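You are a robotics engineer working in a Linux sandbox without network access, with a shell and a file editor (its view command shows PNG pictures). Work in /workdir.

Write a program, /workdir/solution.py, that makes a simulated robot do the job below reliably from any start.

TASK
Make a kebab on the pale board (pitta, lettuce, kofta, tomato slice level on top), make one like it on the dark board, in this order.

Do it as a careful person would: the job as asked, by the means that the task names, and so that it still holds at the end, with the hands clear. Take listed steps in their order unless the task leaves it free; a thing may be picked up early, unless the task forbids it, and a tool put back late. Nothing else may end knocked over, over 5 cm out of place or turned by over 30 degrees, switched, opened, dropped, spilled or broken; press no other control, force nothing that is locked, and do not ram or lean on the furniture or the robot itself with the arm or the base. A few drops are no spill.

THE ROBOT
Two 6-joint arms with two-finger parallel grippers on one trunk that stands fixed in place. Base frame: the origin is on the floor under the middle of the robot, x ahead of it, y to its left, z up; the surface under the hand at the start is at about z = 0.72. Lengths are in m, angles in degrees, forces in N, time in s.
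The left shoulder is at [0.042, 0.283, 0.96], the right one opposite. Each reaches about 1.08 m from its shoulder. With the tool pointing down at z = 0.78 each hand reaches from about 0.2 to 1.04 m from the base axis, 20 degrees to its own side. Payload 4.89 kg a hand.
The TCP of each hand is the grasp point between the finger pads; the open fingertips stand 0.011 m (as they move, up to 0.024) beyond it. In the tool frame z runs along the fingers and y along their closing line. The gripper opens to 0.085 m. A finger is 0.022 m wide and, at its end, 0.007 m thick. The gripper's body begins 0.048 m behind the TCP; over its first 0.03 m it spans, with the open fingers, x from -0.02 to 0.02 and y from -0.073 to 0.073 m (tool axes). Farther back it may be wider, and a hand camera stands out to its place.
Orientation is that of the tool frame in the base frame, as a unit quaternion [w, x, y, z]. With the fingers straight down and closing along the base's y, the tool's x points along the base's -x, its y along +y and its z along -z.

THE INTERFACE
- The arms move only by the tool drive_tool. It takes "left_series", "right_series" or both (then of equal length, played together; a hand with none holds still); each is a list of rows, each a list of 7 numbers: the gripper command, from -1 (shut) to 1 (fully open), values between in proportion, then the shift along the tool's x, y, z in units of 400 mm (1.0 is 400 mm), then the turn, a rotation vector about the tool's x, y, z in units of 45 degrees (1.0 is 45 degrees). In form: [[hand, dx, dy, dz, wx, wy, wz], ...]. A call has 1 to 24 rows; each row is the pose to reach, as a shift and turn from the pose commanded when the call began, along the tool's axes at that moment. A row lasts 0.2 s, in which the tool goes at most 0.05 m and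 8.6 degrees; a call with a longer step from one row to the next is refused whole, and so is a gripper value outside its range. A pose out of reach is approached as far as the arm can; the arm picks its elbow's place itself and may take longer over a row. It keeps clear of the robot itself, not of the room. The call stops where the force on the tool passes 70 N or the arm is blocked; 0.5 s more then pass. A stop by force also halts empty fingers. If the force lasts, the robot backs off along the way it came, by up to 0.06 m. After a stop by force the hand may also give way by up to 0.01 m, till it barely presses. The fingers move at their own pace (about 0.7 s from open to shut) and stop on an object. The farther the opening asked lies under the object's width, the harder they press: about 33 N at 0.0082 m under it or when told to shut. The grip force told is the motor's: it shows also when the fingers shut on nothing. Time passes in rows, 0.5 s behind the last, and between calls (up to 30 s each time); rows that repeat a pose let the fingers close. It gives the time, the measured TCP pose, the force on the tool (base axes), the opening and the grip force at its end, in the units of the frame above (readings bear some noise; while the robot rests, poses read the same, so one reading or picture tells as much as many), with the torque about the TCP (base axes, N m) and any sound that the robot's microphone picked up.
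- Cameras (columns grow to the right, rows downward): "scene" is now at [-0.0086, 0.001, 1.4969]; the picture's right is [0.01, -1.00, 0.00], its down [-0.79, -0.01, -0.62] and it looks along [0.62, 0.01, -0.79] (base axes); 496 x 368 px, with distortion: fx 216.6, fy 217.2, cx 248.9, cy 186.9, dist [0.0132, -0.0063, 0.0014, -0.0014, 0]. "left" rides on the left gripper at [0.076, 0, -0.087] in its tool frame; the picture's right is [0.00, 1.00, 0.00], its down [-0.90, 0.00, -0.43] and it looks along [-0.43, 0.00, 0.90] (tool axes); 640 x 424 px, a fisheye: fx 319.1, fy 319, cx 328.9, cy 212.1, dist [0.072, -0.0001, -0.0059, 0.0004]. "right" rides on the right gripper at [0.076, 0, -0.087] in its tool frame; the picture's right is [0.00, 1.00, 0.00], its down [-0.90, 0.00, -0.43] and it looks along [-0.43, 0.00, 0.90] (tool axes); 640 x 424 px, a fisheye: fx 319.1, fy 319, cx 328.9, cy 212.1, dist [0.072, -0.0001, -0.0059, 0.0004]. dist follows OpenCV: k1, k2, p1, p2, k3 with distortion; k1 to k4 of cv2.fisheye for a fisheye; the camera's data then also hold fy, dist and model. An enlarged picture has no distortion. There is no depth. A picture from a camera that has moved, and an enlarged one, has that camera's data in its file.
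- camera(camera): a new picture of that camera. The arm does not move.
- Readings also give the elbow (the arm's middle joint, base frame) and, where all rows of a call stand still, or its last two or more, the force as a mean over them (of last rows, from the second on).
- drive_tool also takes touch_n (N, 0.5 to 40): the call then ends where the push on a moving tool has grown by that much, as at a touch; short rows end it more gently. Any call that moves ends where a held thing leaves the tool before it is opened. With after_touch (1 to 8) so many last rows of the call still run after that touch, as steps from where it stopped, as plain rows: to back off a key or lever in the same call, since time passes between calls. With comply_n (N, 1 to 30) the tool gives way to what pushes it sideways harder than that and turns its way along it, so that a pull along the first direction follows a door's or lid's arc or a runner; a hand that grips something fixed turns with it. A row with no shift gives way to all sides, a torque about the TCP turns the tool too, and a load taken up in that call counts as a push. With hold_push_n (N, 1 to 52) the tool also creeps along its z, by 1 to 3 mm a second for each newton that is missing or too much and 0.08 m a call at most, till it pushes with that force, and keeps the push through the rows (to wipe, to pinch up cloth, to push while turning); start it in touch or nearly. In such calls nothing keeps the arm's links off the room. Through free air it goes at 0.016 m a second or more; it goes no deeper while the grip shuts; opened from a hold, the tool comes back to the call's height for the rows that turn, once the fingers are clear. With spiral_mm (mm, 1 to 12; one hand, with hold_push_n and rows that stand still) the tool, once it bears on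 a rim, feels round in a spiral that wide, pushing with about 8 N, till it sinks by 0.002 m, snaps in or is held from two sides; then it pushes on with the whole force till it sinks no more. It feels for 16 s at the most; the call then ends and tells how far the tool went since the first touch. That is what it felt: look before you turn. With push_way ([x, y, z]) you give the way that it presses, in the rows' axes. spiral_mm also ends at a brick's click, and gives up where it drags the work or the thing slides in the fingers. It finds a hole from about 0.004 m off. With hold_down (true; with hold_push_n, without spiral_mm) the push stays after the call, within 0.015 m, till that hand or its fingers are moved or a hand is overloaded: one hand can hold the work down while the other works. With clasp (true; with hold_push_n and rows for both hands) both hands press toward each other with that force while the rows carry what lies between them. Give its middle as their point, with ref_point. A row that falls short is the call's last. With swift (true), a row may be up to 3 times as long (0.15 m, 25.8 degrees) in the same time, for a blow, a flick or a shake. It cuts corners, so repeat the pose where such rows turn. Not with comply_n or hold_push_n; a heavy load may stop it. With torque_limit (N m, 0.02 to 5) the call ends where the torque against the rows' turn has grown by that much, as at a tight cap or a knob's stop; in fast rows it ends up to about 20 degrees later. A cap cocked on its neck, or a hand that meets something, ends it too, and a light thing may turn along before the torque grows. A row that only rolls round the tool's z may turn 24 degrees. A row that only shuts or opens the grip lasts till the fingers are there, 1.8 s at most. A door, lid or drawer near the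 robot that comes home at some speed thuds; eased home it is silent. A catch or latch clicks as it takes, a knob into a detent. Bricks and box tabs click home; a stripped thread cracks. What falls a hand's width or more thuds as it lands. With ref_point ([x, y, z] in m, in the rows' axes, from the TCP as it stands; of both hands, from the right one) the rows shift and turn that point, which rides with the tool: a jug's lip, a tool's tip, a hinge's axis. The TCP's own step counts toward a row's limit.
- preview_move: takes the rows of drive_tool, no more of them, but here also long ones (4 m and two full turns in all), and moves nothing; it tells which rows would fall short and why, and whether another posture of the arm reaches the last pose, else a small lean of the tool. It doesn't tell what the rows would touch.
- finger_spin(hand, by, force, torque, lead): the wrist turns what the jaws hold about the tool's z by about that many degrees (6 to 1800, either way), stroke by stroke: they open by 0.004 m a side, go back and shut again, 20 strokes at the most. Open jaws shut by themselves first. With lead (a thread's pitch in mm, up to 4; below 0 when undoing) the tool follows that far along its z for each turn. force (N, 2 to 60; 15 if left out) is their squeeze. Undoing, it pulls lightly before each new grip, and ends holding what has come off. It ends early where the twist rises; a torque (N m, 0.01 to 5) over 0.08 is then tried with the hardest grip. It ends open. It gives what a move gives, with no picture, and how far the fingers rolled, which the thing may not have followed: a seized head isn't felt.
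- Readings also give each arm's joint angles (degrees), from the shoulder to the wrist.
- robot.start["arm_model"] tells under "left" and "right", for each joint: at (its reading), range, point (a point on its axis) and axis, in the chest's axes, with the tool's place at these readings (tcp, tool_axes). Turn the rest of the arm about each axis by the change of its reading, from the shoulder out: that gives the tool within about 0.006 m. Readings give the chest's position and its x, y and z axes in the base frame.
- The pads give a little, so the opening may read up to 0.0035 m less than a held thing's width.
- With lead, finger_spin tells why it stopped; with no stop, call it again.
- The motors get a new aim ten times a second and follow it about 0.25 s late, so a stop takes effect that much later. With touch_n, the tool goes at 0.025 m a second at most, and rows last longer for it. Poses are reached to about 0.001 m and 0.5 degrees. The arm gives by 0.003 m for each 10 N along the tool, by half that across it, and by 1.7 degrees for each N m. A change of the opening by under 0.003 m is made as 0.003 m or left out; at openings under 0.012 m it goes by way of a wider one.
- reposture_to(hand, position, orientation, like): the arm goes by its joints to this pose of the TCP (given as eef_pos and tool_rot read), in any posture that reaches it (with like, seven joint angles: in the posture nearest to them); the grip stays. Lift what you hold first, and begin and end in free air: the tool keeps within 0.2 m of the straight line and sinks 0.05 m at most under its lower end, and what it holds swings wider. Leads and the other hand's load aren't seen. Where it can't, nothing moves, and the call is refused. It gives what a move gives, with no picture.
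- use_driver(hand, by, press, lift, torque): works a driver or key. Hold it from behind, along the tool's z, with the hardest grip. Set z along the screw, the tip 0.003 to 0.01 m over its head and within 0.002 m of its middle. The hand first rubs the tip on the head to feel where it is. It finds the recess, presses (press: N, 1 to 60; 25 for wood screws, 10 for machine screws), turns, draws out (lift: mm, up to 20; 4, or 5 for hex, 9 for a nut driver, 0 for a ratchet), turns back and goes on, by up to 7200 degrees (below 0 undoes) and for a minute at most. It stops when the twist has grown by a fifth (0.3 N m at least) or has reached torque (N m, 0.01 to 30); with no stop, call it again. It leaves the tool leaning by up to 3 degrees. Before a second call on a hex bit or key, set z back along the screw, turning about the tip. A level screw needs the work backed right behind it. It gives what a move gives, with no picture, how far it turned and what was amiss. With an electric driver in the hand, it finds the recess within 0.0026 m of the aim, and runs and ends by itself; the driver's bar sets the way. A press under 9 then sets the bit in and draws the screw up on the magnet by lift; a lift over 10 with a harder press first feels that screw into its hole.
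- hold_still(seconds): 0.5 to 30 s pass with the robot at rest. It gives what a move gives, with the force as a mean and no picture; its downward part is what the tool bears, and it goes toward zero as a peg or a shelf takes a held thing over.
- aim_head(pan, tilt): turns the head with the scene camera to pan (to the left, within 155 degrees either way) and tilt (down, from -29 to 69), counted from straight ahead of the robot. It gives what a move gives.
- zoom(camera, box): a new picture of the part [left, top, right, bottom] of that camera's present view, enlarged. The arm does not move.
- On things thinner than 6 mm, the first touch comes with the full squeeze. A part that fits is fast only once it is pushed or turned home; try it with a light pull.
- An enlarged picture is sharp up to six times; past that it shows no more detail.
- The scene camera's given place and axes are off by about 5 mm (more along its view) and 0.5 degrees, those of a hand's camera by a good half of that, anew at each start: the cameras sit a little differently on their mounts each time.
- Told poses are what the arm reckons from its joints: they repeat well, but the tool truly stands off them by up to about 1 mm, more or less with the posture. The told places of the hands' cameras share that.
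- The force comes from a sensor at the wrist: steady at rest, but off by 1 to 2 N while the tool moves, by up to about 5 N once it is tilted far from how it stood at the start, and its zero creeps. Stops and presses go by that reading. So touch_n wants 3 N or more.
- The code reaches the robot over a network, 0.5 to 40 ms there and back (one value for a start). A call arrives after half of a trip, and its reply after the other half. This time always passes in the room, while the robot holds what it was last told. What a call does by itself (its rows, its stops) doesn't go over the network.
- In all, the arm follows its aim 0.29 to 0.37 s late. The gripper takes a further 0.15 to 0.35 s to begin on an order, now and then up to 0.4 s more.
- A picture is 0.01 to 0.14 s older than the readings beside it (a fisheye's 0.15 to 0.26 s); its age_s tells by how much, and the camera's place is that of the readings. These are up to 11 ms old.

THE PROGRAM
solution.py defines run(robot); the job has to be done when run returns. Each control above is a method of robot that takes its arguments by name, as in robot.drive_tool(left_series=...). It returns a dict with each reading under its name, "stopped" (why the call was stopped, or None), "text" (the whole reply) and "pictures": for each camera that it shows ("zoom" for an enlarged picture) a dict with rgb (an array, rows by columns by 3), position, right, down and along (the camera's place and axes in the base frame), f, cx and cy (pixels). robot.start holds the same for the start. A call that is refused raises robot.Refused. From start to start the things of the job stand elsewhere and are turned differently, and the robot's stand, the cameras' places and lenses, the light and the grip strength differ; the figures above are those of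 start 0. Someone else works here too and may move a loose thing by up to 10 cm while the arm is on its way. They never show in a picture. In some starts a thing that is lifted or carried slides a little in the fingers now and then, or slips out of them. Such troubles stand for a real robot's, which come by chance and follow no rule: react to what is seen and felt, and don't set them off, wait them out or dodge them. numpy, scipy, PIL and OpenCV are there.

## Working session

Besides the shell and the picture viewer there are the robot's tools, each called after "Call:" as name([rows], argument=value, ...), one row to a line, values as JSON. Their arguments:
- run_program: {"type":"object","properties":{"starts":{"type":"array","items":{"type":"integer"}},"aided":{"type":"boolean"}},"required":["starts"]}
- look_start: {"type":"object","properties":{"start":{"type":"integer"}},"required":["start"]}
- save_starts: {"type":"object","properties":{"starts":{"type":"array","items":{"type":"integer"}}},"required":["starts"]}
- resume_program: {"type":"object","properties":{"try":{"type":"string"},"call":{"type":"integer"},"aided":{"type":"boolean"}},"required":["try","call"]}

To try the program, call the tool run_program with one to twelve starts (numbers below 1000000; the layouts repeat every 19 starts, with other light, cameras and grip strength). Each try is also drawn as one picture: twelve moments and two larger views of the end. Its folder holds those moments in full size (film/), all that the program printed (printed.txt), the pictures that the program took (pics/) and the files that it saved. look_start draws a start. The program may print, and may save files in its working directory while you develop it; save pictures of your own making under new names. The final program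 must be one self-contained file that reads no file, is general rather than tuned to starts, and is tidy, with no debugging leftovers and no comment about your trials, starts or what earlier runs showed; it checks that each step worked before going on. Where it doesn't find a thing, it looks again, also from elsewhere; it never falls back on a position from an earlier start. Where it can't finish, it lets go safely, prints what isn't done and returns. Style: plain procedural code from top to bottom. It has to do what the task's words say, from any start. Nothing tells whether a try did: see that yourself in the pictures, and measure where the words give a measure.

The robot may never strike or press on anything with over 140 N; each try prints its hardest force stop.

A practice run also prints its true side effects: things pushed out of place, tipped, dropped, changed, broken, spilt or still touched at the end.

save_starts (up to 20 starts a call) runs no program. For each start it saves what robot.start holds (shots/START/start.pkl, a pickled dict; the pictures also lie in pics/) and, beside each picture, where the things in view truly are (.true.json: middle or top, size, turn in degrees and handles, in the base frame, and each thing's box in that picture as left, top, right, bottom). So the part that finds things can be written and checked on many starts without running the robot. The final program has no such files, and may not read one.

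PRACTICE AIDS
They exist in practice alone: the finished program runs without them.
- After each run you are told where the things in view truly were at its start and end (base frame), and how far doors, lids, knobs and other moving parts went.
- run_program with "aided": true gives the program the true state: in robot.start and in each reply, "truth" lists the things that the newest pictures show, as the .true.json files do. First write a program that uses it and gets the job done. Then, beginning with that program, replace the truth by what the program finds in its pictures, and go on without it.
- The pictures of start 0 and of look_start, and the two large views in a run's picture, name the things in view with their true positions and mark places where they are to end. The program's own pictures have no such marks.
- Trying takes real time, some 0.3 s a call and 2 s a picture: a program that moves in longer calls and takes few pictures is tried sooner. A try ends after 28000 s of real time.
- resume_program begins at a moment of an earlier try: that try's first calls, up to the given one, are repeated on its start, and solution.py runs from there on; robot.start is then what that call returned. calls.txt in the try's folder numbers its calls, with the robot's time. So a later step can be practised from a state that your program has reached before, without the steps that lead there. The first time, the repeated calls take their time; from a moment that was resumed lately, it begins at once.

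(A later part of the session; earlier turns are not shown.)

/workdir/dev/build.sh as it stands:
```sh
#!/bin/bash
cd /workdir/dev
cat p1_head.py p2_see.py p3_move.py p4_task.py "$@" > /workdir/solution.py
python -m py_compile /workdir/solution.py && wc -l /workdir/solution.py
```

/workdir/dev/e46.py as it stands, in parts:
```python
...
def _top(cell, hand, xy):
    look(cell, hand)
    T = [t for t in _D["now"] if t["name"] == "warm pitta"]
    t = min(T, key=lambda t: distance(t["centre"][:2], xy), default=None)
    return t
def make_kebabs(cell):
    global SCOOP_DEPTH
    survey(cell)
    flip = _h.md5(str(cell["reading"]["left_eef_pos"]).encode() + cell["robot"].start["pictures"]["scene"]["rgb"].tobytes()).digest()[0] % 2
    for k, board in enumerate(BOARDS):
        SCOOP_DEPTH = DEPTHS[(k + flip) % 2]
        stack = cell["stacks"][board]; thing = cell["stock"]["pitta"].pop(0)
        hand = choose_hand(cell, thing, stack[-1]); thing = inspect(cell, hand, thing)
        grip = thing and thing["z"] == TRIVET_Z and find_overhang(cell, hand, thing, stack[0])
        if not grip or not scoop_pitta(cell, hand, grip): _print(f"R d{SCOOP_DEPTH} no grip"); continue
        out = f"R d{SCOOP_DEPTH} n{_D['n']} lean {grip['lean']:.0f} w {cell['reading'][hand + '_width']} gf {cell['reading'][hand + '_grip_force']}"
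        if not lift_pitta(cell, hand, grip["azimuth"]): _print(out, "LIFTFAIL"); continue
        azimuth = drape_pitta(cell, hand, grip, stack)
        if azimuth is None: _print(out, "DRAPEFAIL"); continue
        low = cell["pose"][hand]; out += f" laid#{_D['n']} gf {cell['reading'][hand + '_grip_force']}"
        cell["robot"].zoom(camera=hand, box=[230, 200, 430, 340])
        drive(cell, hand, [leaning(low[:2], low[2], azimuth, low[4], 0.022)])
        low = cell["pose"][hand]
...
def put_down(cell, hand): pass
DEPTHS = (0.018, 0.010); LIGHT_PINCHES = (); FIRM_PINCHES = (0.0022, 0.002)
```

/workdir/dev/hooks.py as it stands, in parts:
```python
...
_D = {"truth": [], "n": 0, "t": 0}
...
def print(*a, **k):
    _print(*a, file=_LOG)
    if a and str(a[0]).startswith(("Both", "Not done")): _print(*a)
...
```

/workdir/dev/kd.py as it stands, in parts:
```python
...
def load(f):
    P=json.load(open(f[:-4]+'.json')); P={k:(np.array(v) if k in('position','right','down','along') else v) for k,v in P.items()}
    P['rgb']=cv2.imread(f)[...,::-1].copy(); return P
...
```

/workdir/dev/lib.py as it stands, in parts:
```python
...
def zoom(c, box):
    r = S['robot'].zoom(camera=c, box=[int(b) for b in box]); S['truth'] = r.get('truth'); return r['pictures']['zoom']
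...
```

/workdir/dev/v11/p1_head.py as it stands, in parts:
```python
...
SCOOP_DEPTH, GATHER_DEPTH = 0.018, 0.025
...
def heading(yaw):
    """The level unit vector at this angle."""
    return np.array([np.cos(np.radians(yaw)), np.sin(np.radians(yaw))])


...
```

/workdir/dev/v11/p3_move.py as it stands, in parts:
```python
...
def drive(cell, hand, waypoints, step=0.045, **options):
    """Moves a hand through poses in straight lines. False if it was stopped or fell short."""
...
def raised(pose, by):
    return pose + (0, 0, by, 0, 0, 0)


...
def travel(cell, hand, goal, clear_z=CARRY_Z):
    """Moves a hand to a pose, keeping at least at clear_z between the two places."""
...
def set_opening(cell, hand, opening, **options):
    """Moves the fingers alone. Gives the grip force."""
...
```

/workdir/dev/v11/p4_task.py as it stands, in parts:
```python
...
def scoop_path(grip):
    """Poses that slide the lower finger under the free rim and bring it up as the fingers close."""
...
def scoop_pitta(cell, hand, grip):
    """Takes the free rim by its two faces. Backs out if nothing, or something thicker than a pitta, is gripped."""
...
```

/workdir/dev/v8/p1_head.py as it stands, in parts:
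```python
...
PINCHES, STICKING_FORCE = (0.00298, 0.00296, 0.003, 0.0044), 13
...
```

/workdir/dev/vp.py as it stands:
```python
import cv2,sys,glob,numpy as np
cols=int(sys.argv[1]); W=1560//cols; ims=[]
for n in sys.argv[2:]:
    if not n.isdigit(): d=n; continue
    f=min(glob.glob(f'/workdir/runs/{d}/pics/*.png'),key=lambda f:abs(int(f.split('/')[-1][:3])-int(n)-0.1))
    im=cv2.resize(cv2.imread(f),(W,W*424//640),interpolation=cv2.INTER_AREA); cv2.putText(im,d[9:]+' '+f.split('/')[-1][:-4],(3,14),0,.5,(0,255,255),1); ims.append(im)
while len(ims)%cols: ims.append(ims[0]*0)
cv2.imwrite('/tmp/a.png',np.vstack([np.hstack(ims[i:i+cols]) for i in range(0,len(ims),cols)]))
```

Call:
run_program(starts=[141,147,130,144,148,122,108,85,88,69,61,26], aided=true)

```text
start 141: the program ran to its end; ended at 85 s after 58 calls; force stops 0; side effects: none; picture: runs/109_start141/film.png
truly, at the start (base frame, m): warm pitta middle [0.474, 0.328, 0.751]; warm pitta middle [0.748, 0.235, 0.751]; cos lettuce leaf middle [0.556, -0.409, 0.732], turned -85.0 degrees; cos lettuce leaf middle [0.654, -0.4, 0.732], turned -85.0 degrees; lamb kofta middle [0.403, -0.424, 0.734]; lamb kofta middle [0.475, -0.421, 0.733]; tomato slice middle [0.767, 0.066, 0.729]; tomato slice middle [0.732, -0.001, 0.729]; pale board middle [0.568, 0.085, 0.729], turned -95.0 degrees; dark board middle [0.452, -0.161, 0.729], turned 98.0 degrees; slatted trivet middle [0.748, 0.236, 0.734], turned -73.0 degrees; white fillings tray middle [0.533, -0.412, 0.726], turned -85.0 degrees; slatted trivet middle [0.473, 0.327, 0.734], turned -114.0 degrees; white tomato dish middle [0.749, 0.033, 0.724], turned -117.0 degrees
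truly, at the end (base frame, m): warm pitta middle [0.565, 0.106, 0.741]; warm pitta middle [0.44, -0.145, 0.741]; cos lettuce leaf middle [0.556, -0.409, 0.732], turned -85.0 degrees; cos lettuce leaf middle [0.654, -0.4, 0.732], turned -85.0 degrees; lamb kofta middle [0.403, -0.424, 0.734]; lamb kofta middle [0.475, -0.421, 0.733]; tomato slice middle [0.767, 0.066, 0.729]; tomato slice middle [0.732, -0.001, 0.729]; pale board middle [0.568, 0.085, 0.729], turned -95.0 degrees; dark board middle [0.452, -0.161, 0.729], turned 98.0 degrees; white fillings tray middle [0.533, -0.412, 0.726], turned -85.0 degrees; slatted trivet middle [0.474, 0.327, 0.734], turned -114.0 degrees
R d0.01 n14 lean -60 w 0.0007 gf 17.4 laid#26 gf 17.0 free (array([-0.015,  0.001]), 0.745)
R d0.018 n41 lean -60 w 0.0011 gf 17.6 laid#52 gf 17.4 free (array([-0.006,  0.003]), 0.745)
Both kebabs are made.

start 147: the program ran to its end; ended at 95 s after 59 calls; force stops 0; side effects: none; picture: runs/109_start147/film.png
truly, at the start (base frame, m): warm pitta middle [0.64, 0.43, 0.751]; warm pitta middle [0.827, 0.376, 0.751]; cos lettuce leaf middle [0.717, -0.347, 0.732], turned -105.0 degrees; cos lettuce leaf middle [0.812, -0.373, 0.732], turned -105.0 degrees; lamb kofta middle [0.568, -0.311, 0.734]; lamb kofta middle [0.636, -0.332, 0.733]; tomato slice middle [0.792, 0.169, 0.729]; tomato slice middle [0.811, 0.096, 0.729]; pale board middle [0.584, 0.162, 0.729], turned 75.0 degrees; dark board middle [0.525, -0.071, 0.729], turned 11.0 degrees; white fillings tray middle [0.694, -0.343, 0.726], turned -105.0 degrees; slatted trivet middle [0.64, 0.429, 0.734], turned -92.0 degrees; white tomato dish middle [0.801, 0.133, 0.724], turned -76.0 degrees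; slatted trivet middle [0.827, 0.377, 0.734], turned -93.0 degrees
truly, at the end (base frame, m): warm pitta middle [0.594, 0.196, 0.741]; warm pitta middle [0.525, -0.069, 0.741]; cos lettuce leaf middle [0.717, -0.347, 0.732], turned -105.0 degrees; cos lettuce leaf middle [0.812, -0.373, 0.732], turned -105.0 degrees; lamb kofta middle [0.568, -0.311, 0.734]; lamb kofta middle [0.636, -0.332, 0.733]; tomato slice middle [0.792, 0.169, 0.729]; tomato slice middle [0.811, 0.096, 0.729]; pale board middle [0.584, 0.162, 0.729], turned 75.0 degrees; dark board middle [0.525, -0.071, 0.729], turned 11.0 degrees; slatted trivet middle [0.64, 0.429, 0.734], turned -92.0 degrees; white fillings tray middle [0.694, -0.343, 0.726], turned -105.0 degrees
R d0.01 n14 lean -60 w 0.0003 gf 24.5 laid#22 gf 24.5 HOOK (array([-0.044, -0.005]), 0.801)
R d0.018 n46 lean -60 w 0.0006 gf 25.5 laid#53 gf 25.7 free (array([-0.003, -0.003]), 0.745)
Both kebabs are made.

start 130: the program ran to its end; ended at 94 s after 60 calls; force stops 0; side effects: none; picture: runs/109_start130/film.png
truly, at the start (base frame, m): warm pitta middle [0.59, 0.415, 0.751]; warm pitta middle [0.798, 0.289, 0.751]; cos lettuce leaf middle [0.652, -0.303, 0.732], turned -86.0 degrees; cos lettuce leaf middle [0.75, -0.296, 0.732], turned -86.0 degrees; lamb kofta middle [0.499, -0.317, 0.734]; lamb kofta middle [0.571, -0.315, 0.733]; tomato slice middle [0.813, 0.083, 0.729]; tomato slice middle [0.794, 0.01, 0.729]; pale board middle [0.587, 0.173, 0.729], turned 92.0 degrees; dark board middle [0.55, -0.064, 0.729], turned -86.0 degrees; slatted trivet middle [0.798, 0.29, 0.734], turned -70.0 degrees; slatted trivet middle [0.59, 0.414, 0.734], turned -67.0 degrees; white fillings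 tray middle [0.629, -0.306, 0.726], turned -86.0 degrees; white tomato dish middle [0.803, 0.047, 0.724], turned -104.0 degrees
truly, at the end (base frame, m): warm pitta middle [0.592, 0.179, 0.743]; warm pitta middle [0.553, 0.001, 0.741]; cos lettuce leaf middle [0.652, -0.303, 0.732], turned -86.0 degrees; cos lettuce leaf middle [0.75, -0.296, 0.732], turned -86.0 degrees; lamb kofta middle [0.499, -0.317, 0.734]; lamb kofta middle [0.571, -0.315, 0.733]; tomato slice middle [0.813, 0.083, 0.729]; tomato slice middle [0.794, 0.01, 0.729]; pale board middle [0.587, 0.173, 0.729], turned 92.0 degrees; dark board middle [0.55, -0.064, 0.729], turned -86.0 degrees; slatted trivet middle [0.59, 0.414, 0.734], turned -67.0 degrees; white fillings tray middle [0.629, -0.306, 0.726], turned -86.0 degrees
R d0.018 n14 lean -60 w 0.0008 gf 20.9 laid#22 gf 21.4 free (array([-0.01 ,  0.004]), 0.767)
R d0.01 n37 lean -60 w 0.0004 gf 25.2 laid#45 gf 25.0 HOOK (array([-0.037, -0.009]), 0.803)
Both kebabs are made.

start 144: the program ran to its end; ended at 88 s after 54 calls; force stops 0; side effects: none; picture: runs/109_start144/film.png
truly, at the start (base frame, m): warm pitta middle [0.551, 0.322, 0.751]; warm pitta middle [0.789, 0.342, 0.751]; cos lettuce leaf middle [0.555, -0.316, 0.732], turned -93.0 degrees; cos lettuce leaf middle [0.653, -0.322, 0.732], turned -93.0 degrees; lamb kofta middle [0.401, -0.311, 0.734]; lamb kofta middle [0.473, -0.318, 0.733]; tomato slice middle [0.721, 0.11, 0.729]; tomato slice middle [0.696, 0.038, 0.729]; pale board middle [0.322, 0.132, 0.729], turned -6.0 degrees; dark board middle [0.387, -0.064, 0.729], turned 6.0 degrees; slatted trivet middle [0.551, 0.322, 0.734], turned -91.0 degrees; white fillings tray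 middle [0.532, -0.317, 0.726], turned -93.0 degrees; white tomato dish middle [0.708, 0.074, 0.724], turned -109.0 degrees; slatted trivet middle [0.789, 0.343, 0.734], turned -71.0 degrees
truly, at the end (base frame, m): warm pitta middle [0.323, 0.136, 0.743]; warm pitta middle [0.388, -0.065, 0.741]; cos lettuce leaf middle [0.555, -0.316, 0.732], turned -93.0 degrees; cos lettuce leaf middle [0.653, -0.322, 0.732], turned -93.0 degrees; lamb kofta middle [0.401, -0.311, 0.734]; lamb kofta middle [0.473, -0.318, 0.733]; tomato slice middle [0.721, 0.11, 0.729]; tomato slice middle [0.696, 0.038, 0.729]; pale board middle [0.322, 0.132, 0.729], turned -6.0 degrees; dark board middle [0.387, -0.064, 0.729], turned 6.0 degrees; slatted trivet middle [0.551, 0.322, 0.734], turned -91.0 degrees; white fillings tray middle [0.532, -0.317, 0.726], turned -93.0 degrees
R d0.01 n15 lean -60 w 0.0004 gf 32.1 laid#25 gf 31.3 free (array([-0.004, -0.002]), 0.765)
R d0.018 n40 lean -60 w 0.0008 gf 32.3 laid#48 gf 31.7 free (array([-0.004,  0.   ]), 0.745)
Both kebabs are made.

start 148: the program ran to its end; ended at 85 s after 51 calls; force stops 0; side effects: none; picture: runs/109_start148/film.png
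truly, at the start (base frame, m): warm pitta middle [0.62, 0.332, 0.751]; warm pitta middle [0.793, 0.301, 0.751]; cos lettuce leaf middle [0.666, -0.4, 0.732], turned -87.0 degrees; cos lettuce leaf middle [0.764, -0.395, 0.732], turned -87.0 degrees; lamb kofta middle [0.513, -0.412, 0.734]; lamb kofta middle [0.584, -0.411, 0.733]; tomato slice middle [0.831, -0.101, 0.729]; tomato slice middle [0.864, -0.169, 0.729]; pale board middle [0.56, 0.09, 0.729], turned 16.0 degrees; dark board middle [0.625, -0.13, 0.729], turned -92.0 degrees; white fillings tray middle [0.643, -0.403, 0.726], turned -87.0 degrees; slatted trivet middle [0.62, 0.331, 0.734], turned -80.0 degrees; slatted trivet middle [0.794, 0.302, 0.734], turned -105.0 degrees; white tomato dish middle [0.848, -0.135, 0.724], turned -64.0 degrees
truly, at the end (base frame, m): warm pitta middle [0.561, 0.085, 0.743]; warm pitta middle [0.624, -0.138, 0.741]; cos lettuce leaf middle [0.666, -0.4, 0.732], turned -87.0 degrees; cos lettuce leaf middle [0.764, -0.395, 0.732], turned -87.0 degrees; lamb kofta middle [0.513, -0.412, 0.734]; lamb kofta middle [0.584, -0.411, 0.733]; tomato slice middle [0.831, -0.101, 0.729]; tomato slice middle [0.864, -0.169, 0.729]; pale board middle [0.56, 0.09, 0.729], turned 16.0 degrees; dark board middle [0.625, -0.13, 0.729], turned -92.0 degrees; white fillings tray middle [0.643, -0.403, 0.726], turned -87.0 degrees; slatted trivet middle [0.62, 0.331, 0.734], turned -80.0 degrees
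R d0.018 n14 lean -60 w 0.0004 gf 24.6 laid#22 gf 24.1 free (array([-0.003,  0.005]), 0.764)
R d0.01 n37 lean -60 w 0.0004 gf 24.5 laid#45 gf 23.8 free (array([0.005, 0.002]), 0.745)
Both kebabs are made.

start 122: the program ran to its end; ended at 94 s after 60 calls; force stops 0; side effects: none; picture: runs/109_start122/film.png
truly, at the start (base frame, m): warm pitta middle [0.474, 0.328, 0.751]; warm pitta middle [0.748, 0.235, 0.751]; cos lettuce leaf middle [0.556, -0.409, 0.732], turned -85.0 degrees; cos lettuce leaf middle [0.654, -0.4, 0.732], turned -85.0 degrees; lamb kofta middle [0.403, -0.424, 0.734]; lamb kofta middle [0.475, -0.421, 0.733]; tomato slice middle [0.767, 0.066, 0.729]; tomato slice middle [0.732, -0.001, 0.729]; pale board middle [0.568, 0.085, 0.729], turned -95.0 degrees; dark board middle [0.452, -0.161, 0.729], turned 98.0 degrees; white fillings tray middle [0.533, -0.412, 0.726], turned -85.0 degrees; white tomato dish middle [0.749, 0.033, 0.724], turned -117.0 degrees; slatted trivet middle [0.748, 0.236, 0.734], turned -73.0 degrees
truly, at the end (base frame, m): warm pitta middle [0.599, 0.199, 0.737]; warm pitta middle [0.453, -0.164, 0.741]; cos lettuce leaf middle [0.556, -0.409, 0.732], turned -85.0 degrees; cos lettuce leaf middle [0.654, -0.4, 0.732], turned -85.0 degrees; lamb kofta middle [0.403, -0.424, 0.734]; lamb kofta middle [0.475, -0.421, 0.733]; tomato slice middle [0.767, 0.066, 0.729]; tomato slice middle [0.732, -0.001, 0.729]; pale board middle [0.568, 0.085, 0.729], turned -95.0 degrees; dark board middle [0.452, -0.161, 0.729], turned 98.0 degrees; white fillings tray middle [0.533, -0.412, 0.726], turned -85.0 degrees; slatted trivet middle [0.473, 0.327, 0.734], turned -114.0 degrees
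R d0.01 n14 lean -60 w 0.0004 gf 24.1 laid#22 gf 23.4 HOOK (array([-0.054, -0.007]), 0.812)
R d0.018 n46 lean -60 w 0.0008 gf 24.3 laid#54 gf 24.8 free (array([0., 0.]), 0.745)
Both kebabs are made.

start 108: the program ran to its end; ended at 96 s after 59 calls; force stops 0; side effects: none; picture: runs/109_start108/film.png
truly, at the start (base frame, m): warm pitta middle [0.46, 0.426, 0.751]; warm pitta middle [0.752, 0.332, 0.751]; cos lettuce leaf middle [0.565, -0.298, 0.732], turned -89.0 degrees; cos lettuce leaf middle [0.663, -0.296, 0.732], turned -89.0 degrees; lamb kofta middle [0.411, -0.303, 0.734]; lamb kofta middle [0.482, -0.304, 0.733]; tomato slice middle [0.739, 0.0, 0.729]; tomato slice middle [0.766, -0.071, 0.729]; pale board middle [0.535, 0.196, 0.729], turned -134.0 degrees; dark board middle [0.568, -0.061, 0.729], turned -92.0 degrees; white fillings tray middle [0.541, -0.3, 0.726], turned -89.0 degrees; slatted trivet middle [0.752, 0.332, 0.734], turned -121.0 degrees; slatted trivet middle [0.459, 0.425, 0.734], turned -60.0 degrees; white tomato dish middle [0.753, -0.035, 0.724], turned -70.0 degrees
truly, at the end (base frame, m): warm pitta middle [0.583, -0.019, 0.741]; warm pitta middle [0.534, 0.19, 0.741]; cos lettuce leaf middle [0.565, -0.298, 0.732], turned -89.0 degrees; cos lettuce leaf middle [0.663, -0.296, 0.732], turned -89.0 degrees; lamb kofta middle [0.411, -0.303, 0.734]; lamb kofta middle [0.482, -0.304, 0.733]; tomato slice middle [0.739, 0.0, 0.729]; tomato slice middle [0.766, -0.071, 0.729]; pale board middle [0.535, 0.196, 0.729], turned -134.0 degrees; dark board middle [0.568, -0.061, 0.729], turned -92.0 degrees; slatted trivet middle [0.459, 0.425, 0.734], turned -60.0 degrees; white fillings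 tray middle [0.541, -0.3, 0.726], turned -89.0 degrees
R d0.018 n14 lean -60 w 0.0007 gf 20.6 laid#21 gf 20.7 free (array([0.003, 0.005]), 0.745)
R d0.01 n36 lean -60 w 0.0003 gf 20.0 laid#44 gf 19.6 HOOK (array([-0.042,  0.013]), 0.797)
Both kebabs are made.

start 85: the program ran to its end; ended at 83 s after 53 calls; force stops 0; side effects: none; picture: runs/109_start85/film.png
truly, at the start (base frame, m): warm pitta middle [0.446, 0.241, 0.751]; warm pitta middle [0.7, 0.195, 0.751]; cos lettuce leaf middle [0.558, -0.493, 0.732], turned -73.0 degrees; cos lettuce leaf middle [0.653, -0.464, 0.732], turned -73.0 degrees; lamb kofta middle [0.412, -0.541, 0.734]; lamb kofta middle [0.481, -0.522, 0.733]; tomato slice middle [0.75, -0.041, 0.729]; tomato slice middle [0.744, -0.116, 0.729]; pale board middle [0.387, -0.019, 0.729], turned 98.0 degrees; dark board middle [0.566, -0.202, 0.729], turned -86.0 degrees; white fillings tray middle [0.537, -0.501, 0.726], turned -73.0 degrees; white tomato dish middle [0.747, -0.078, 0.724], turned -94.0 degrees; slatted trivet middle [0.7, 0.196, 0.734], turned -74.0 degrees; slatted trivet middle [0.446, 0.24, 0.734], turned -85.0 degrees
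truly, at the end (base frame, m): warm pitta middle [0.385, 0.0, 0.741]; warm pitta middle [0.568, -0.203, 0.741]; cos lettuce leaf middle [0.558, -0.493, 0.732], turned -73.0 degrees; cos lettuce leaf middle [0.653, -0.464, 0.732], turned -73.0 degrees; lamb kofta middle [0.412, -0.541, 0.734]; lamb kofta middle [0.481, -0.522, 0.733]; tomato slice middle [0.75, -0.041, 0.729]; tomato slice middle [0.744, -0.116, 0.729]; pale board middle [0.387, -0.019, 0.729], turned 98.0 degrees; dark board middle [0.566, -0.202, 0.729], turned -86.0 degrees; white fillings tray middle [0.537, -0.501, 0.726], turned -73.0 degrees; slatted trivet middle [0.446, 0.24, 0.734], turned -85.0 degrees
R d0.018 n14 lean -60 w 0.0008 gf 21.5 laid#21 gf 21.1 free (array([-0.019,  0.001]), 0.745)
R d0.01 n36 lean -60 w 0.0004 gf 20.4 laid#46 gf 21.2 free (array([0.   , 0.005]), 0.748)
Both kebabs are made.

start 88: the program ran to its end; ended at 93 s after 59 calls; force stops 0; side effects: none; picture: runs/109_start88/film.png
truly, at the start (base frame, m): warm pitta middle [0.572, 0.267, 0.751]; warm pitta middle [0.826, 0.259, 0.751]; cos lettuce leaf middle [0.708, -0.441, 0.732], turned -110.0 degrees; cos lettuce leaf middle [0.801, -0.475, 0.732], turned -110.0 degrees; lamb kofta middle [0.563, -0.39, 0.734]; lamb kofta middle [0.629, -0.418, 0.733]; tomato slice middle [0.846, -0.039, 0.729]; tomato slice middle [0.831, -0.113, 0.729]; pale board middle [0.572, 0.072, 0.729], turned -174.0 degrees; dark board middle [0.558, -0.138, 0.729], turned -83.0 degrees; slatted trivet middle [0.571, 0.266, 0.734], turned -110.0 degrees; white fillings tray middle [0.686, -0.434, 0.726], turned -110.0 degrees; slatted trivet middle [0.826, 0.26, 0.734], turned -58.0 degrees
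truly, at the end (base frame, m): warm pitta middle [0.636, 0.053, 0.739]; warm pitta middle [0.559, -0.131, 0.741]; cos lettuce leaf middle [0.708, -0.441, 0.732], turned -110.0 degrees; cos lettuce leaf middle [0.801, -0.475, 0.732], turned -110.0 degrees; lamb kofta middle [0.563, -0.39, 0.734]; lamb kofta middle [0.629, -0.418, 0.733]; tomato slice middle [0.846, -0.039, 0.729]; tomato slice middle [0.831, -0.113, 0.729]; pale board middle [0.572, 0.072, 0.729], turned -174.0 degrees; dark board middle [0.558, -0.138, 0.729], turned -83.0 degrees; white fillings tray middle [0.686, -0.434, 0.726], turned -110.0 degrees; slatted trivet middle [0.571, 0.266, 0.734], turned -110.0 degrees
R d0.01 n14 lean -60 w 0.0004 gf 23.9 laid#22 gf 23.5 HOOK (array([-0.033, -0.001]), 0.81)
R d0.018 n46 lean -60 w 0.0012 gf 24.0 laid#53 gf 24.2 free (array([-0.012,  0.003]), 0.745)
Both kebabs are made.

start 69: the program ran to its end; ended at 85 s after 50 calls; force stops 0; side effects: none; picture: runs/109_start69/film.png
truly, at the start (base frame, m): warm pitta middle [0.572, 0.267, 0.751]; warm pitta middle [0.826, 0.259, 0.751]; cos lettuce leaf middle [0.708, -0.441, 0.732], turned -110.0 degrees; cos lettuce leaf middle [0.801, -0.475, 0.732], turned -110.0 degrees; lamb kofta middle [0.563, -0.39, 0.734]; lamb kofta middle [0.629, -0.418, 0.733]; tomato slice middle [0.846, -0.039, 0.729]; tomato slice middle [0.831, -0.113, 0.729]; pale board middle [0.572, 0.072, 0.729], turned -174.0 degrees; dark board middle [0.558, -0.138, 0.729], turned -83.0 degrees; slatted trivet middle [0.571, 0.266, 0.734], turned -110.0 degrees; white fillings tray middle [0.686, -0.434, 0.726], turned -110.0 degrees; slatted trivet middle [0.826, 0.26, 0.734], turned -58.0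 degrees; white tomato dish middle [0.839, -0.076, 0.724], turned -102.0 degrees
truly, at the end (base frame, m): warm pitta middle [0.571, 0.074, 0.741]; warm pitta middle [0.546, -0.128, 0.741]; cos lettuce leaf middle [0.708, -0.441, 0.732], turned -110.0 degrees; cos lettuce leaf middle [0.801, -0.475, 0.732], turned -110.0 degrees; lamb kofta middle [0.563, -0.39, 0.734]; lamb kofta middle [0.629, -0.418, 0.733]; tomato slice middle [0.846, -0.039, 0.729]; tomato slice middle [0.831, -0.113, 0.729]; pale board middle [0.572, 0.072, 0.729], turned -174.0 degrees; dark board middle [0.558, -0.138, 0.729], turned -83.0 degrees; white fillings tray middle [0.686, -0.434, 0.726], turned -110.0 degrees; slatted trivet middle [0.571, 0.266, 0.734], turned -110.0 degrees
R d0.018 n14 lean -60 w 0.0008 gf 25.0 laid#21 gf 25.4 free (array([-0.003, -0.001]), 0.745)
R d0.01 n36 lean -60 w 0.0004 gf 24.9 laid#44 gf 25.1 free (array([-0.015, -0.006]), 0.745)
Both kebabs are made.

start 61: the program ran to its end; ended at 57 s after 36 calls; force stops 0; side effects: none; picture: runs/109_start61/film.png
truly, at the start (base frame, m): warm pitta middle [0.583, 0.417, 0.751]; warm pitta middle [0.894, 0.389, 0.751]; cos lettuce leaf middle [0.871, -0.24, 0.732], turned -106.0 degrees; cos lettuce leaf middle [0.965, -0.268, 0.732], turned -106.0 degrees; lamb kofta middle [0.722, -0.201, 0.734]; lamb kofta middle [0.79, -0.223, 0.733]; tomato slice middle [0.863, 0.1, 0.729]; tomato slice middle [0.863, 0.024, 0.729]; pale board middle [0.616, 0.194, 0.729], turned 171.0 degrees; dark board middle [0.478, -0.022, 0.729], turned 8.0 degrees; slatted trivet middle [0.582, 0.416, 0.734], turned -121.0 degrees; white fillings tray middle [0.848, -0.236, 0.726], turned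 -106.0 degrees; slatted trivet middle [0.894, 0.389, 0.734], turned -123.0 degrees; white tomato dish middle [0.863, 0.062, 0.724], turned -90.0 degrees
truly, at the end (base frame, m): warm pitta middle [0.529, 0.26, 0.735]; warm pitta middle [0.894, 0.389, 0.751]; cos lettuce leaf middle [0.871, -0.24, 0.732], turned -106.0 degrees; cos lettuce leaf middle [0.965, -0.268, 0.732], turned -106.0 degrees; lamb kofta middle [0.722, -0.201, 0.734]; lamb kofta middle [0.79, -0.223, 0.733]; tomato slice middle [0.863, 0.1, 0.729]; tomato slice middle [0.863, 0.024, 0.729]; pale board middle [0.616, 0.194, 0.729], turned 171.0 degrees; dark board middle [0.478, -0.022, 0.729], turned 8.0 degrees; slatted trivet middle [0.582, 0.416, 0.734], turned -121.0 degrees
R d0.018 n14 lean -60 w 0.0009 gf 27.2 laid#21 gf 26.6 HOOK (array([-0.032,  0.001]), 0.811)
Not done: stuck.

start 26: the program ran to its end; ended at 83 s after 51 calls; force stops 0; side effects: none; picture: runs/109_start26/film.png
truly, at the start (base frame, m): warm pitta middle [0.573, 0.475, 0.751]; warm pitta middle [0.762, 0.42, 0.751]; cos lettuce leaf middle [0.714, -0.296, 0.732], turned -92.0 degrees; cos lettuce leaf middle [0.813, -0.299, 0.732], turned -92.0 degrees; lamb kofta middle [0.56, -0.294, 0.734]; lamb kofta middle [0.632, -0.299, 0.733]; tomato slice middle [0.779, 0.096, 0.729]; tomato slice middle [0.792, 0.021, 0.729]; pale board middle [0.475, 0.214, 0.729], turned -125.0 degrees; dark board middle [0.517, -0.028, 0.729], turned 169.0 degrees; white fillings tray middle [0.691, -0.297, 0.726], turned -92.0 degrees; slatted trivet middle [0.573, 0.474, 0.734], turned -90.0 degrees; white tomato dish middle [0.786, 0.059, 0.724], turned -80.0 degrees; slatted trivet middle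 [0.762, 0.421, 0.734], turned -61.0 degrees
truly, at the end (base frame, m): warm pitta middle [0.479, 0.218, 0.741]; warm pitta middle [0.505, -0.03, 0.741]; cos lettuce leaf middle [0.714, -0.296, 0.732], turned -92.0 degrees; cos lettuce leaf middle [0.813, -0.299, 0.732], turned -92.0 degrees; lamb kofta middle [0.56, -0.294, 0.734]; lamb kofta middle [0.632, -0.299, 0.733]; tomato slice middle [0.779, 0.096, 0.729]; tomato slice middle [0.792, 0.021, 0.729]; pale board middle [0.475, 0.214, 0.729], turned -125.0 degrees; dark board middle [0.517, -0.028, 0.729], turned 169.0 degrees; slatted trivet middle [0.573, 0.474, 0.734], turned -90.0 degrees; slatted trivet middle [0.762, 0.421, 0.734], turned -61.0 degrees
R d0.01 n14 lean -60 w 0.0005 gf 24.0 laid#22 gf 23.6 free (array([-0.009,  0.   ]), 0.745)
R d0.018 n37 lean -60 w 0.0008 gf 24.3 laid#45 gf 24.0 free (array([-0.013, -0.001]), 0.745)
Both kebabs are made.
```

```bash
cd /workdir; python - <<'E'
import json,glob
f=sorted(glob.glob('shots/*/*scene*.true.json')+glob.glob('shots/*/pics/*scene*.true.json'))
print(len(f))
T=json.load(open(f[0])); T=T['things'] if isinstance(T,dict) else T
for t in T:
    if 'triv' in t['name'] or 'pitta' in t['name']: print(t)
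E
cd dev; python vp.py 4 109_start130 27 31 109_start144 30 34 109_start148 27 31 109_start61 26 30 109_start147 27 31 109_start122 27 31 109_start88 27 31 109_start141 31 35; ls ../runs/109_start130/pics | grep png | tr '\n' ' '
```

```text
39
{'name': 'warm pitta', 'centre': [0.524, 0.403, 0.751], 'corners': [[0.537, 0.487, 0.75], [0.48, 0.467, 0.751], [0.505, 0.323, 0.75], [0.57, 0.34, 0.751]], 'top_z': 0.755, 'box': [131, 184, 174, 207]}
{'name': 'warm pitta', 'centre': [0.839, 0.341, 0.751], 'corners': [[0.852, 0.418, 0.751], [0.781, 0.393, 0.751], [0.826, 0.264, 0.751], [0.886, 0.269, 0.751]], 'top_z': 0.755, 'box': [165, 137, 200, 154]}
{'name': 'slatted trivet', 'centre': [0.524, 0.403, 0.734], 'size': [0.13, 0.08, 0.028], 'yaw': -83.0, 'tilt': 0, 'foot_top_z': [0.72, 0.748], 'box': [137, 202, 171, 208]}
{'name': 'slatted trivet', 'centre': [0.839, 0.341, 0.734], 'size': [0.13, 0.08, 0.028], 'yaw': -71.0, 'tilt': 0, 'foot_top_z': [0.72, 0.748], 'box': [171, 148, 198, 158]}
000_left.png 000_right.png 000_scene.png 004_scene.png 005_zoom.png 007_left.png 010_left.png 022_left.png 028_zoom.png 031_left.png 035_left.png 037_left.png 050_left.png 057_zoom.png 060_left.png 073_left.png 
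```

View /tmp/a.png

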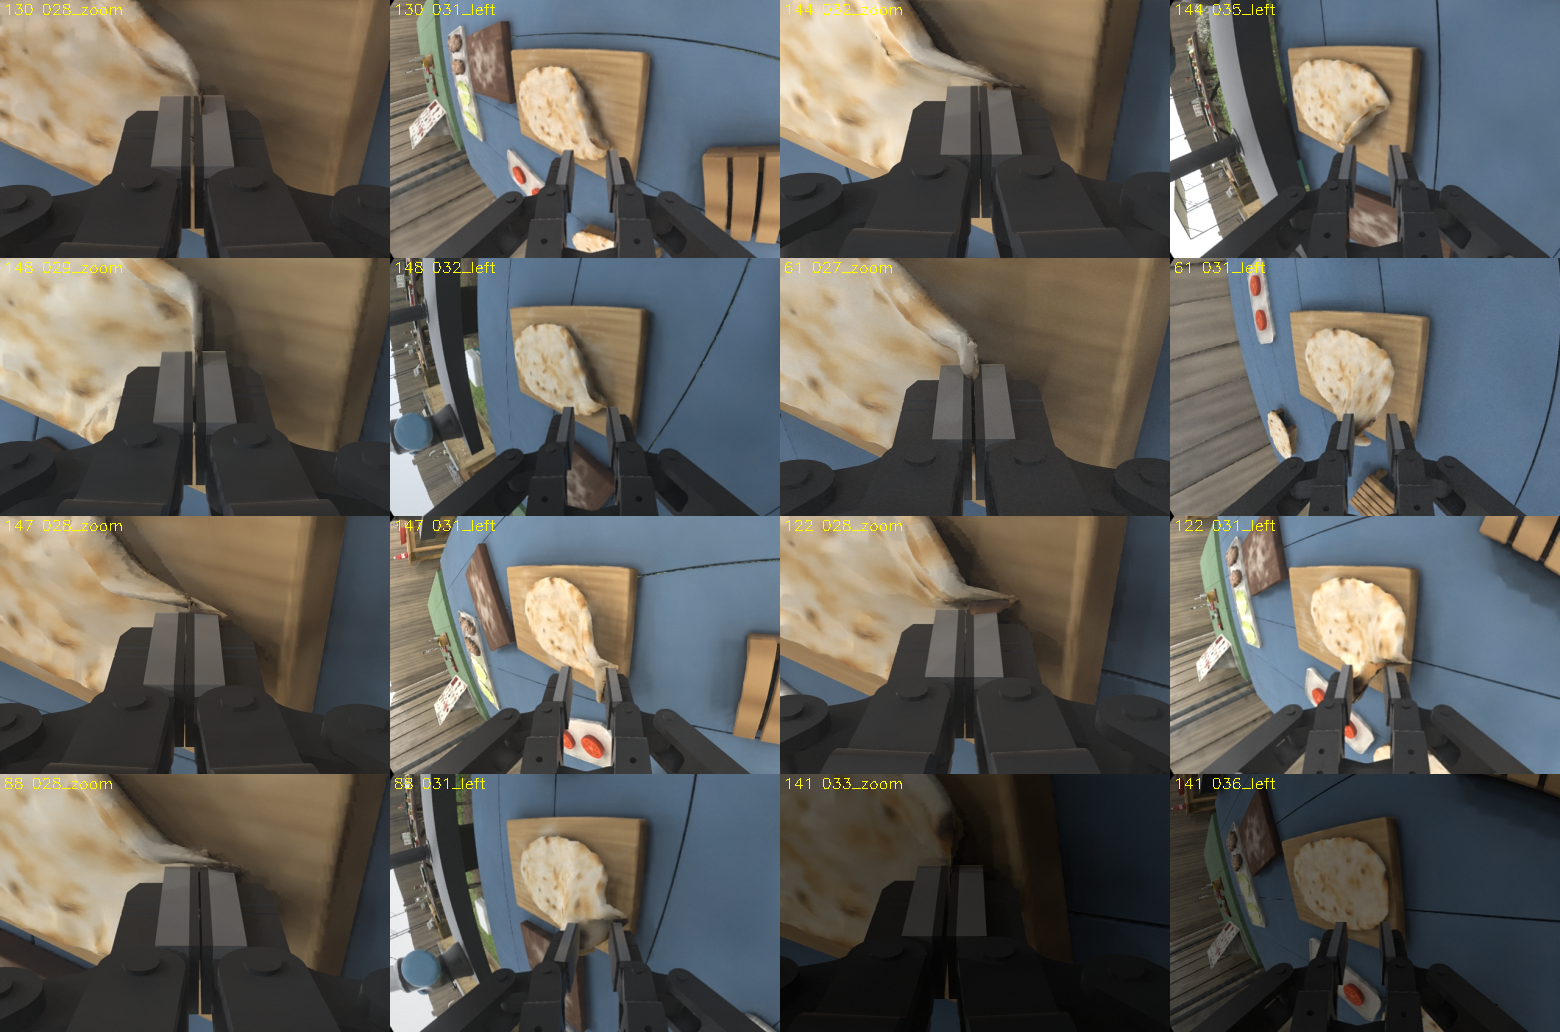

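```bash
cd /workdir/dev; python - <<'E'
s=open('e46.py').read()
s=s.replace("SCOOP_DEPTH = DEPTHS[(k + flip) % 2]","SCOOP_DEPTH = 0.018; PULL = PULLS[(k + flip) % 2]")
s=s.replace("not scoop_pitta(cell, hand, grip)","not deep_scoop(cell, hand, grip, PULL)").replace('f"R d{SCOOP_DEPTH} n','f"R p{PULL} {_D["p"]} n'.replace('_D["p"]',"_D['p']"))
s=s[:s.index("DEPTHS = (")]
s+='''
def deep_scoop(cell, hand, grip, pull):
    outside, under, *closing = scoop_path(grip); _D["p"] = ""
    def pinch(w):
        set_opening(cell, hand, w); r = cell["reading"]; _D["p"] += f" {r[hand + '_width'] * 1000:.1f}/{r[hand + '_grip_force']}"; return r[hand + '_grip_force']
    if not travel(cell, hand, raised(outside, 0.04)): return False
    if not drive(cell, hand, [outside, under], step=0.005, touch_n=4): return False
    for pose in closing: drive(cell, hand, [pose])
    before = _top(cell, hand, grip["rim"])
    pinch(0.0052)
    back = np.array([*(pull * heading(grip["azimuth"])), 0, 0, 0, 0])
    drive(cell, hand, [cell["pose"][hand] - back], step=0.004)
    grip.update(rim=grip["rim"] - back[:2], depth=grip["depth"] + pull, z=grip["z"] - 0.006)
    outside, under, *closing = scoop_path(grip)
    drive(cell, hand, [closing[1] - back]); drive(cell, hand, [closing[0] - back]); drive(cell, hand, [under - back])
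    after = _top(cell, hand, grip["rim"]); cell["robot"].zoom(camera=hand, box=[200, 170, 460, 350])
    _D["p"] += f" moved {(np.subtract(before['centre'], after['centre'])[:2] @ heading(grip['azimuth'])) * 1000:.0f}"
    if not drive(cell, hand, [under], step=0.005, touch_n=4): return False
    cell["robot"].zoom(camera=hand, box=[200, 170, 460, 350])
    for pose in closing: drive(cell, hand, [pose])
    cell["robot"].zoom(camera=hand, box=[200, 170, 460, 350])
    for w in PINCHES:
        f = pinch(w)
        if f >= ENOUGH or w == PINCHES[-1]: break
        set_opening(cell, hand, 0.014)
    return True
PULLS = (0.008, 0.014); PINCHES = (0.0052, 0.0044, 0.0022); ENOUGH = 99
'''
open('e47.py','w').write(s)
E
./build.sh hooks.py e47.py
```

```text
1278 /workdir/solution.py
```

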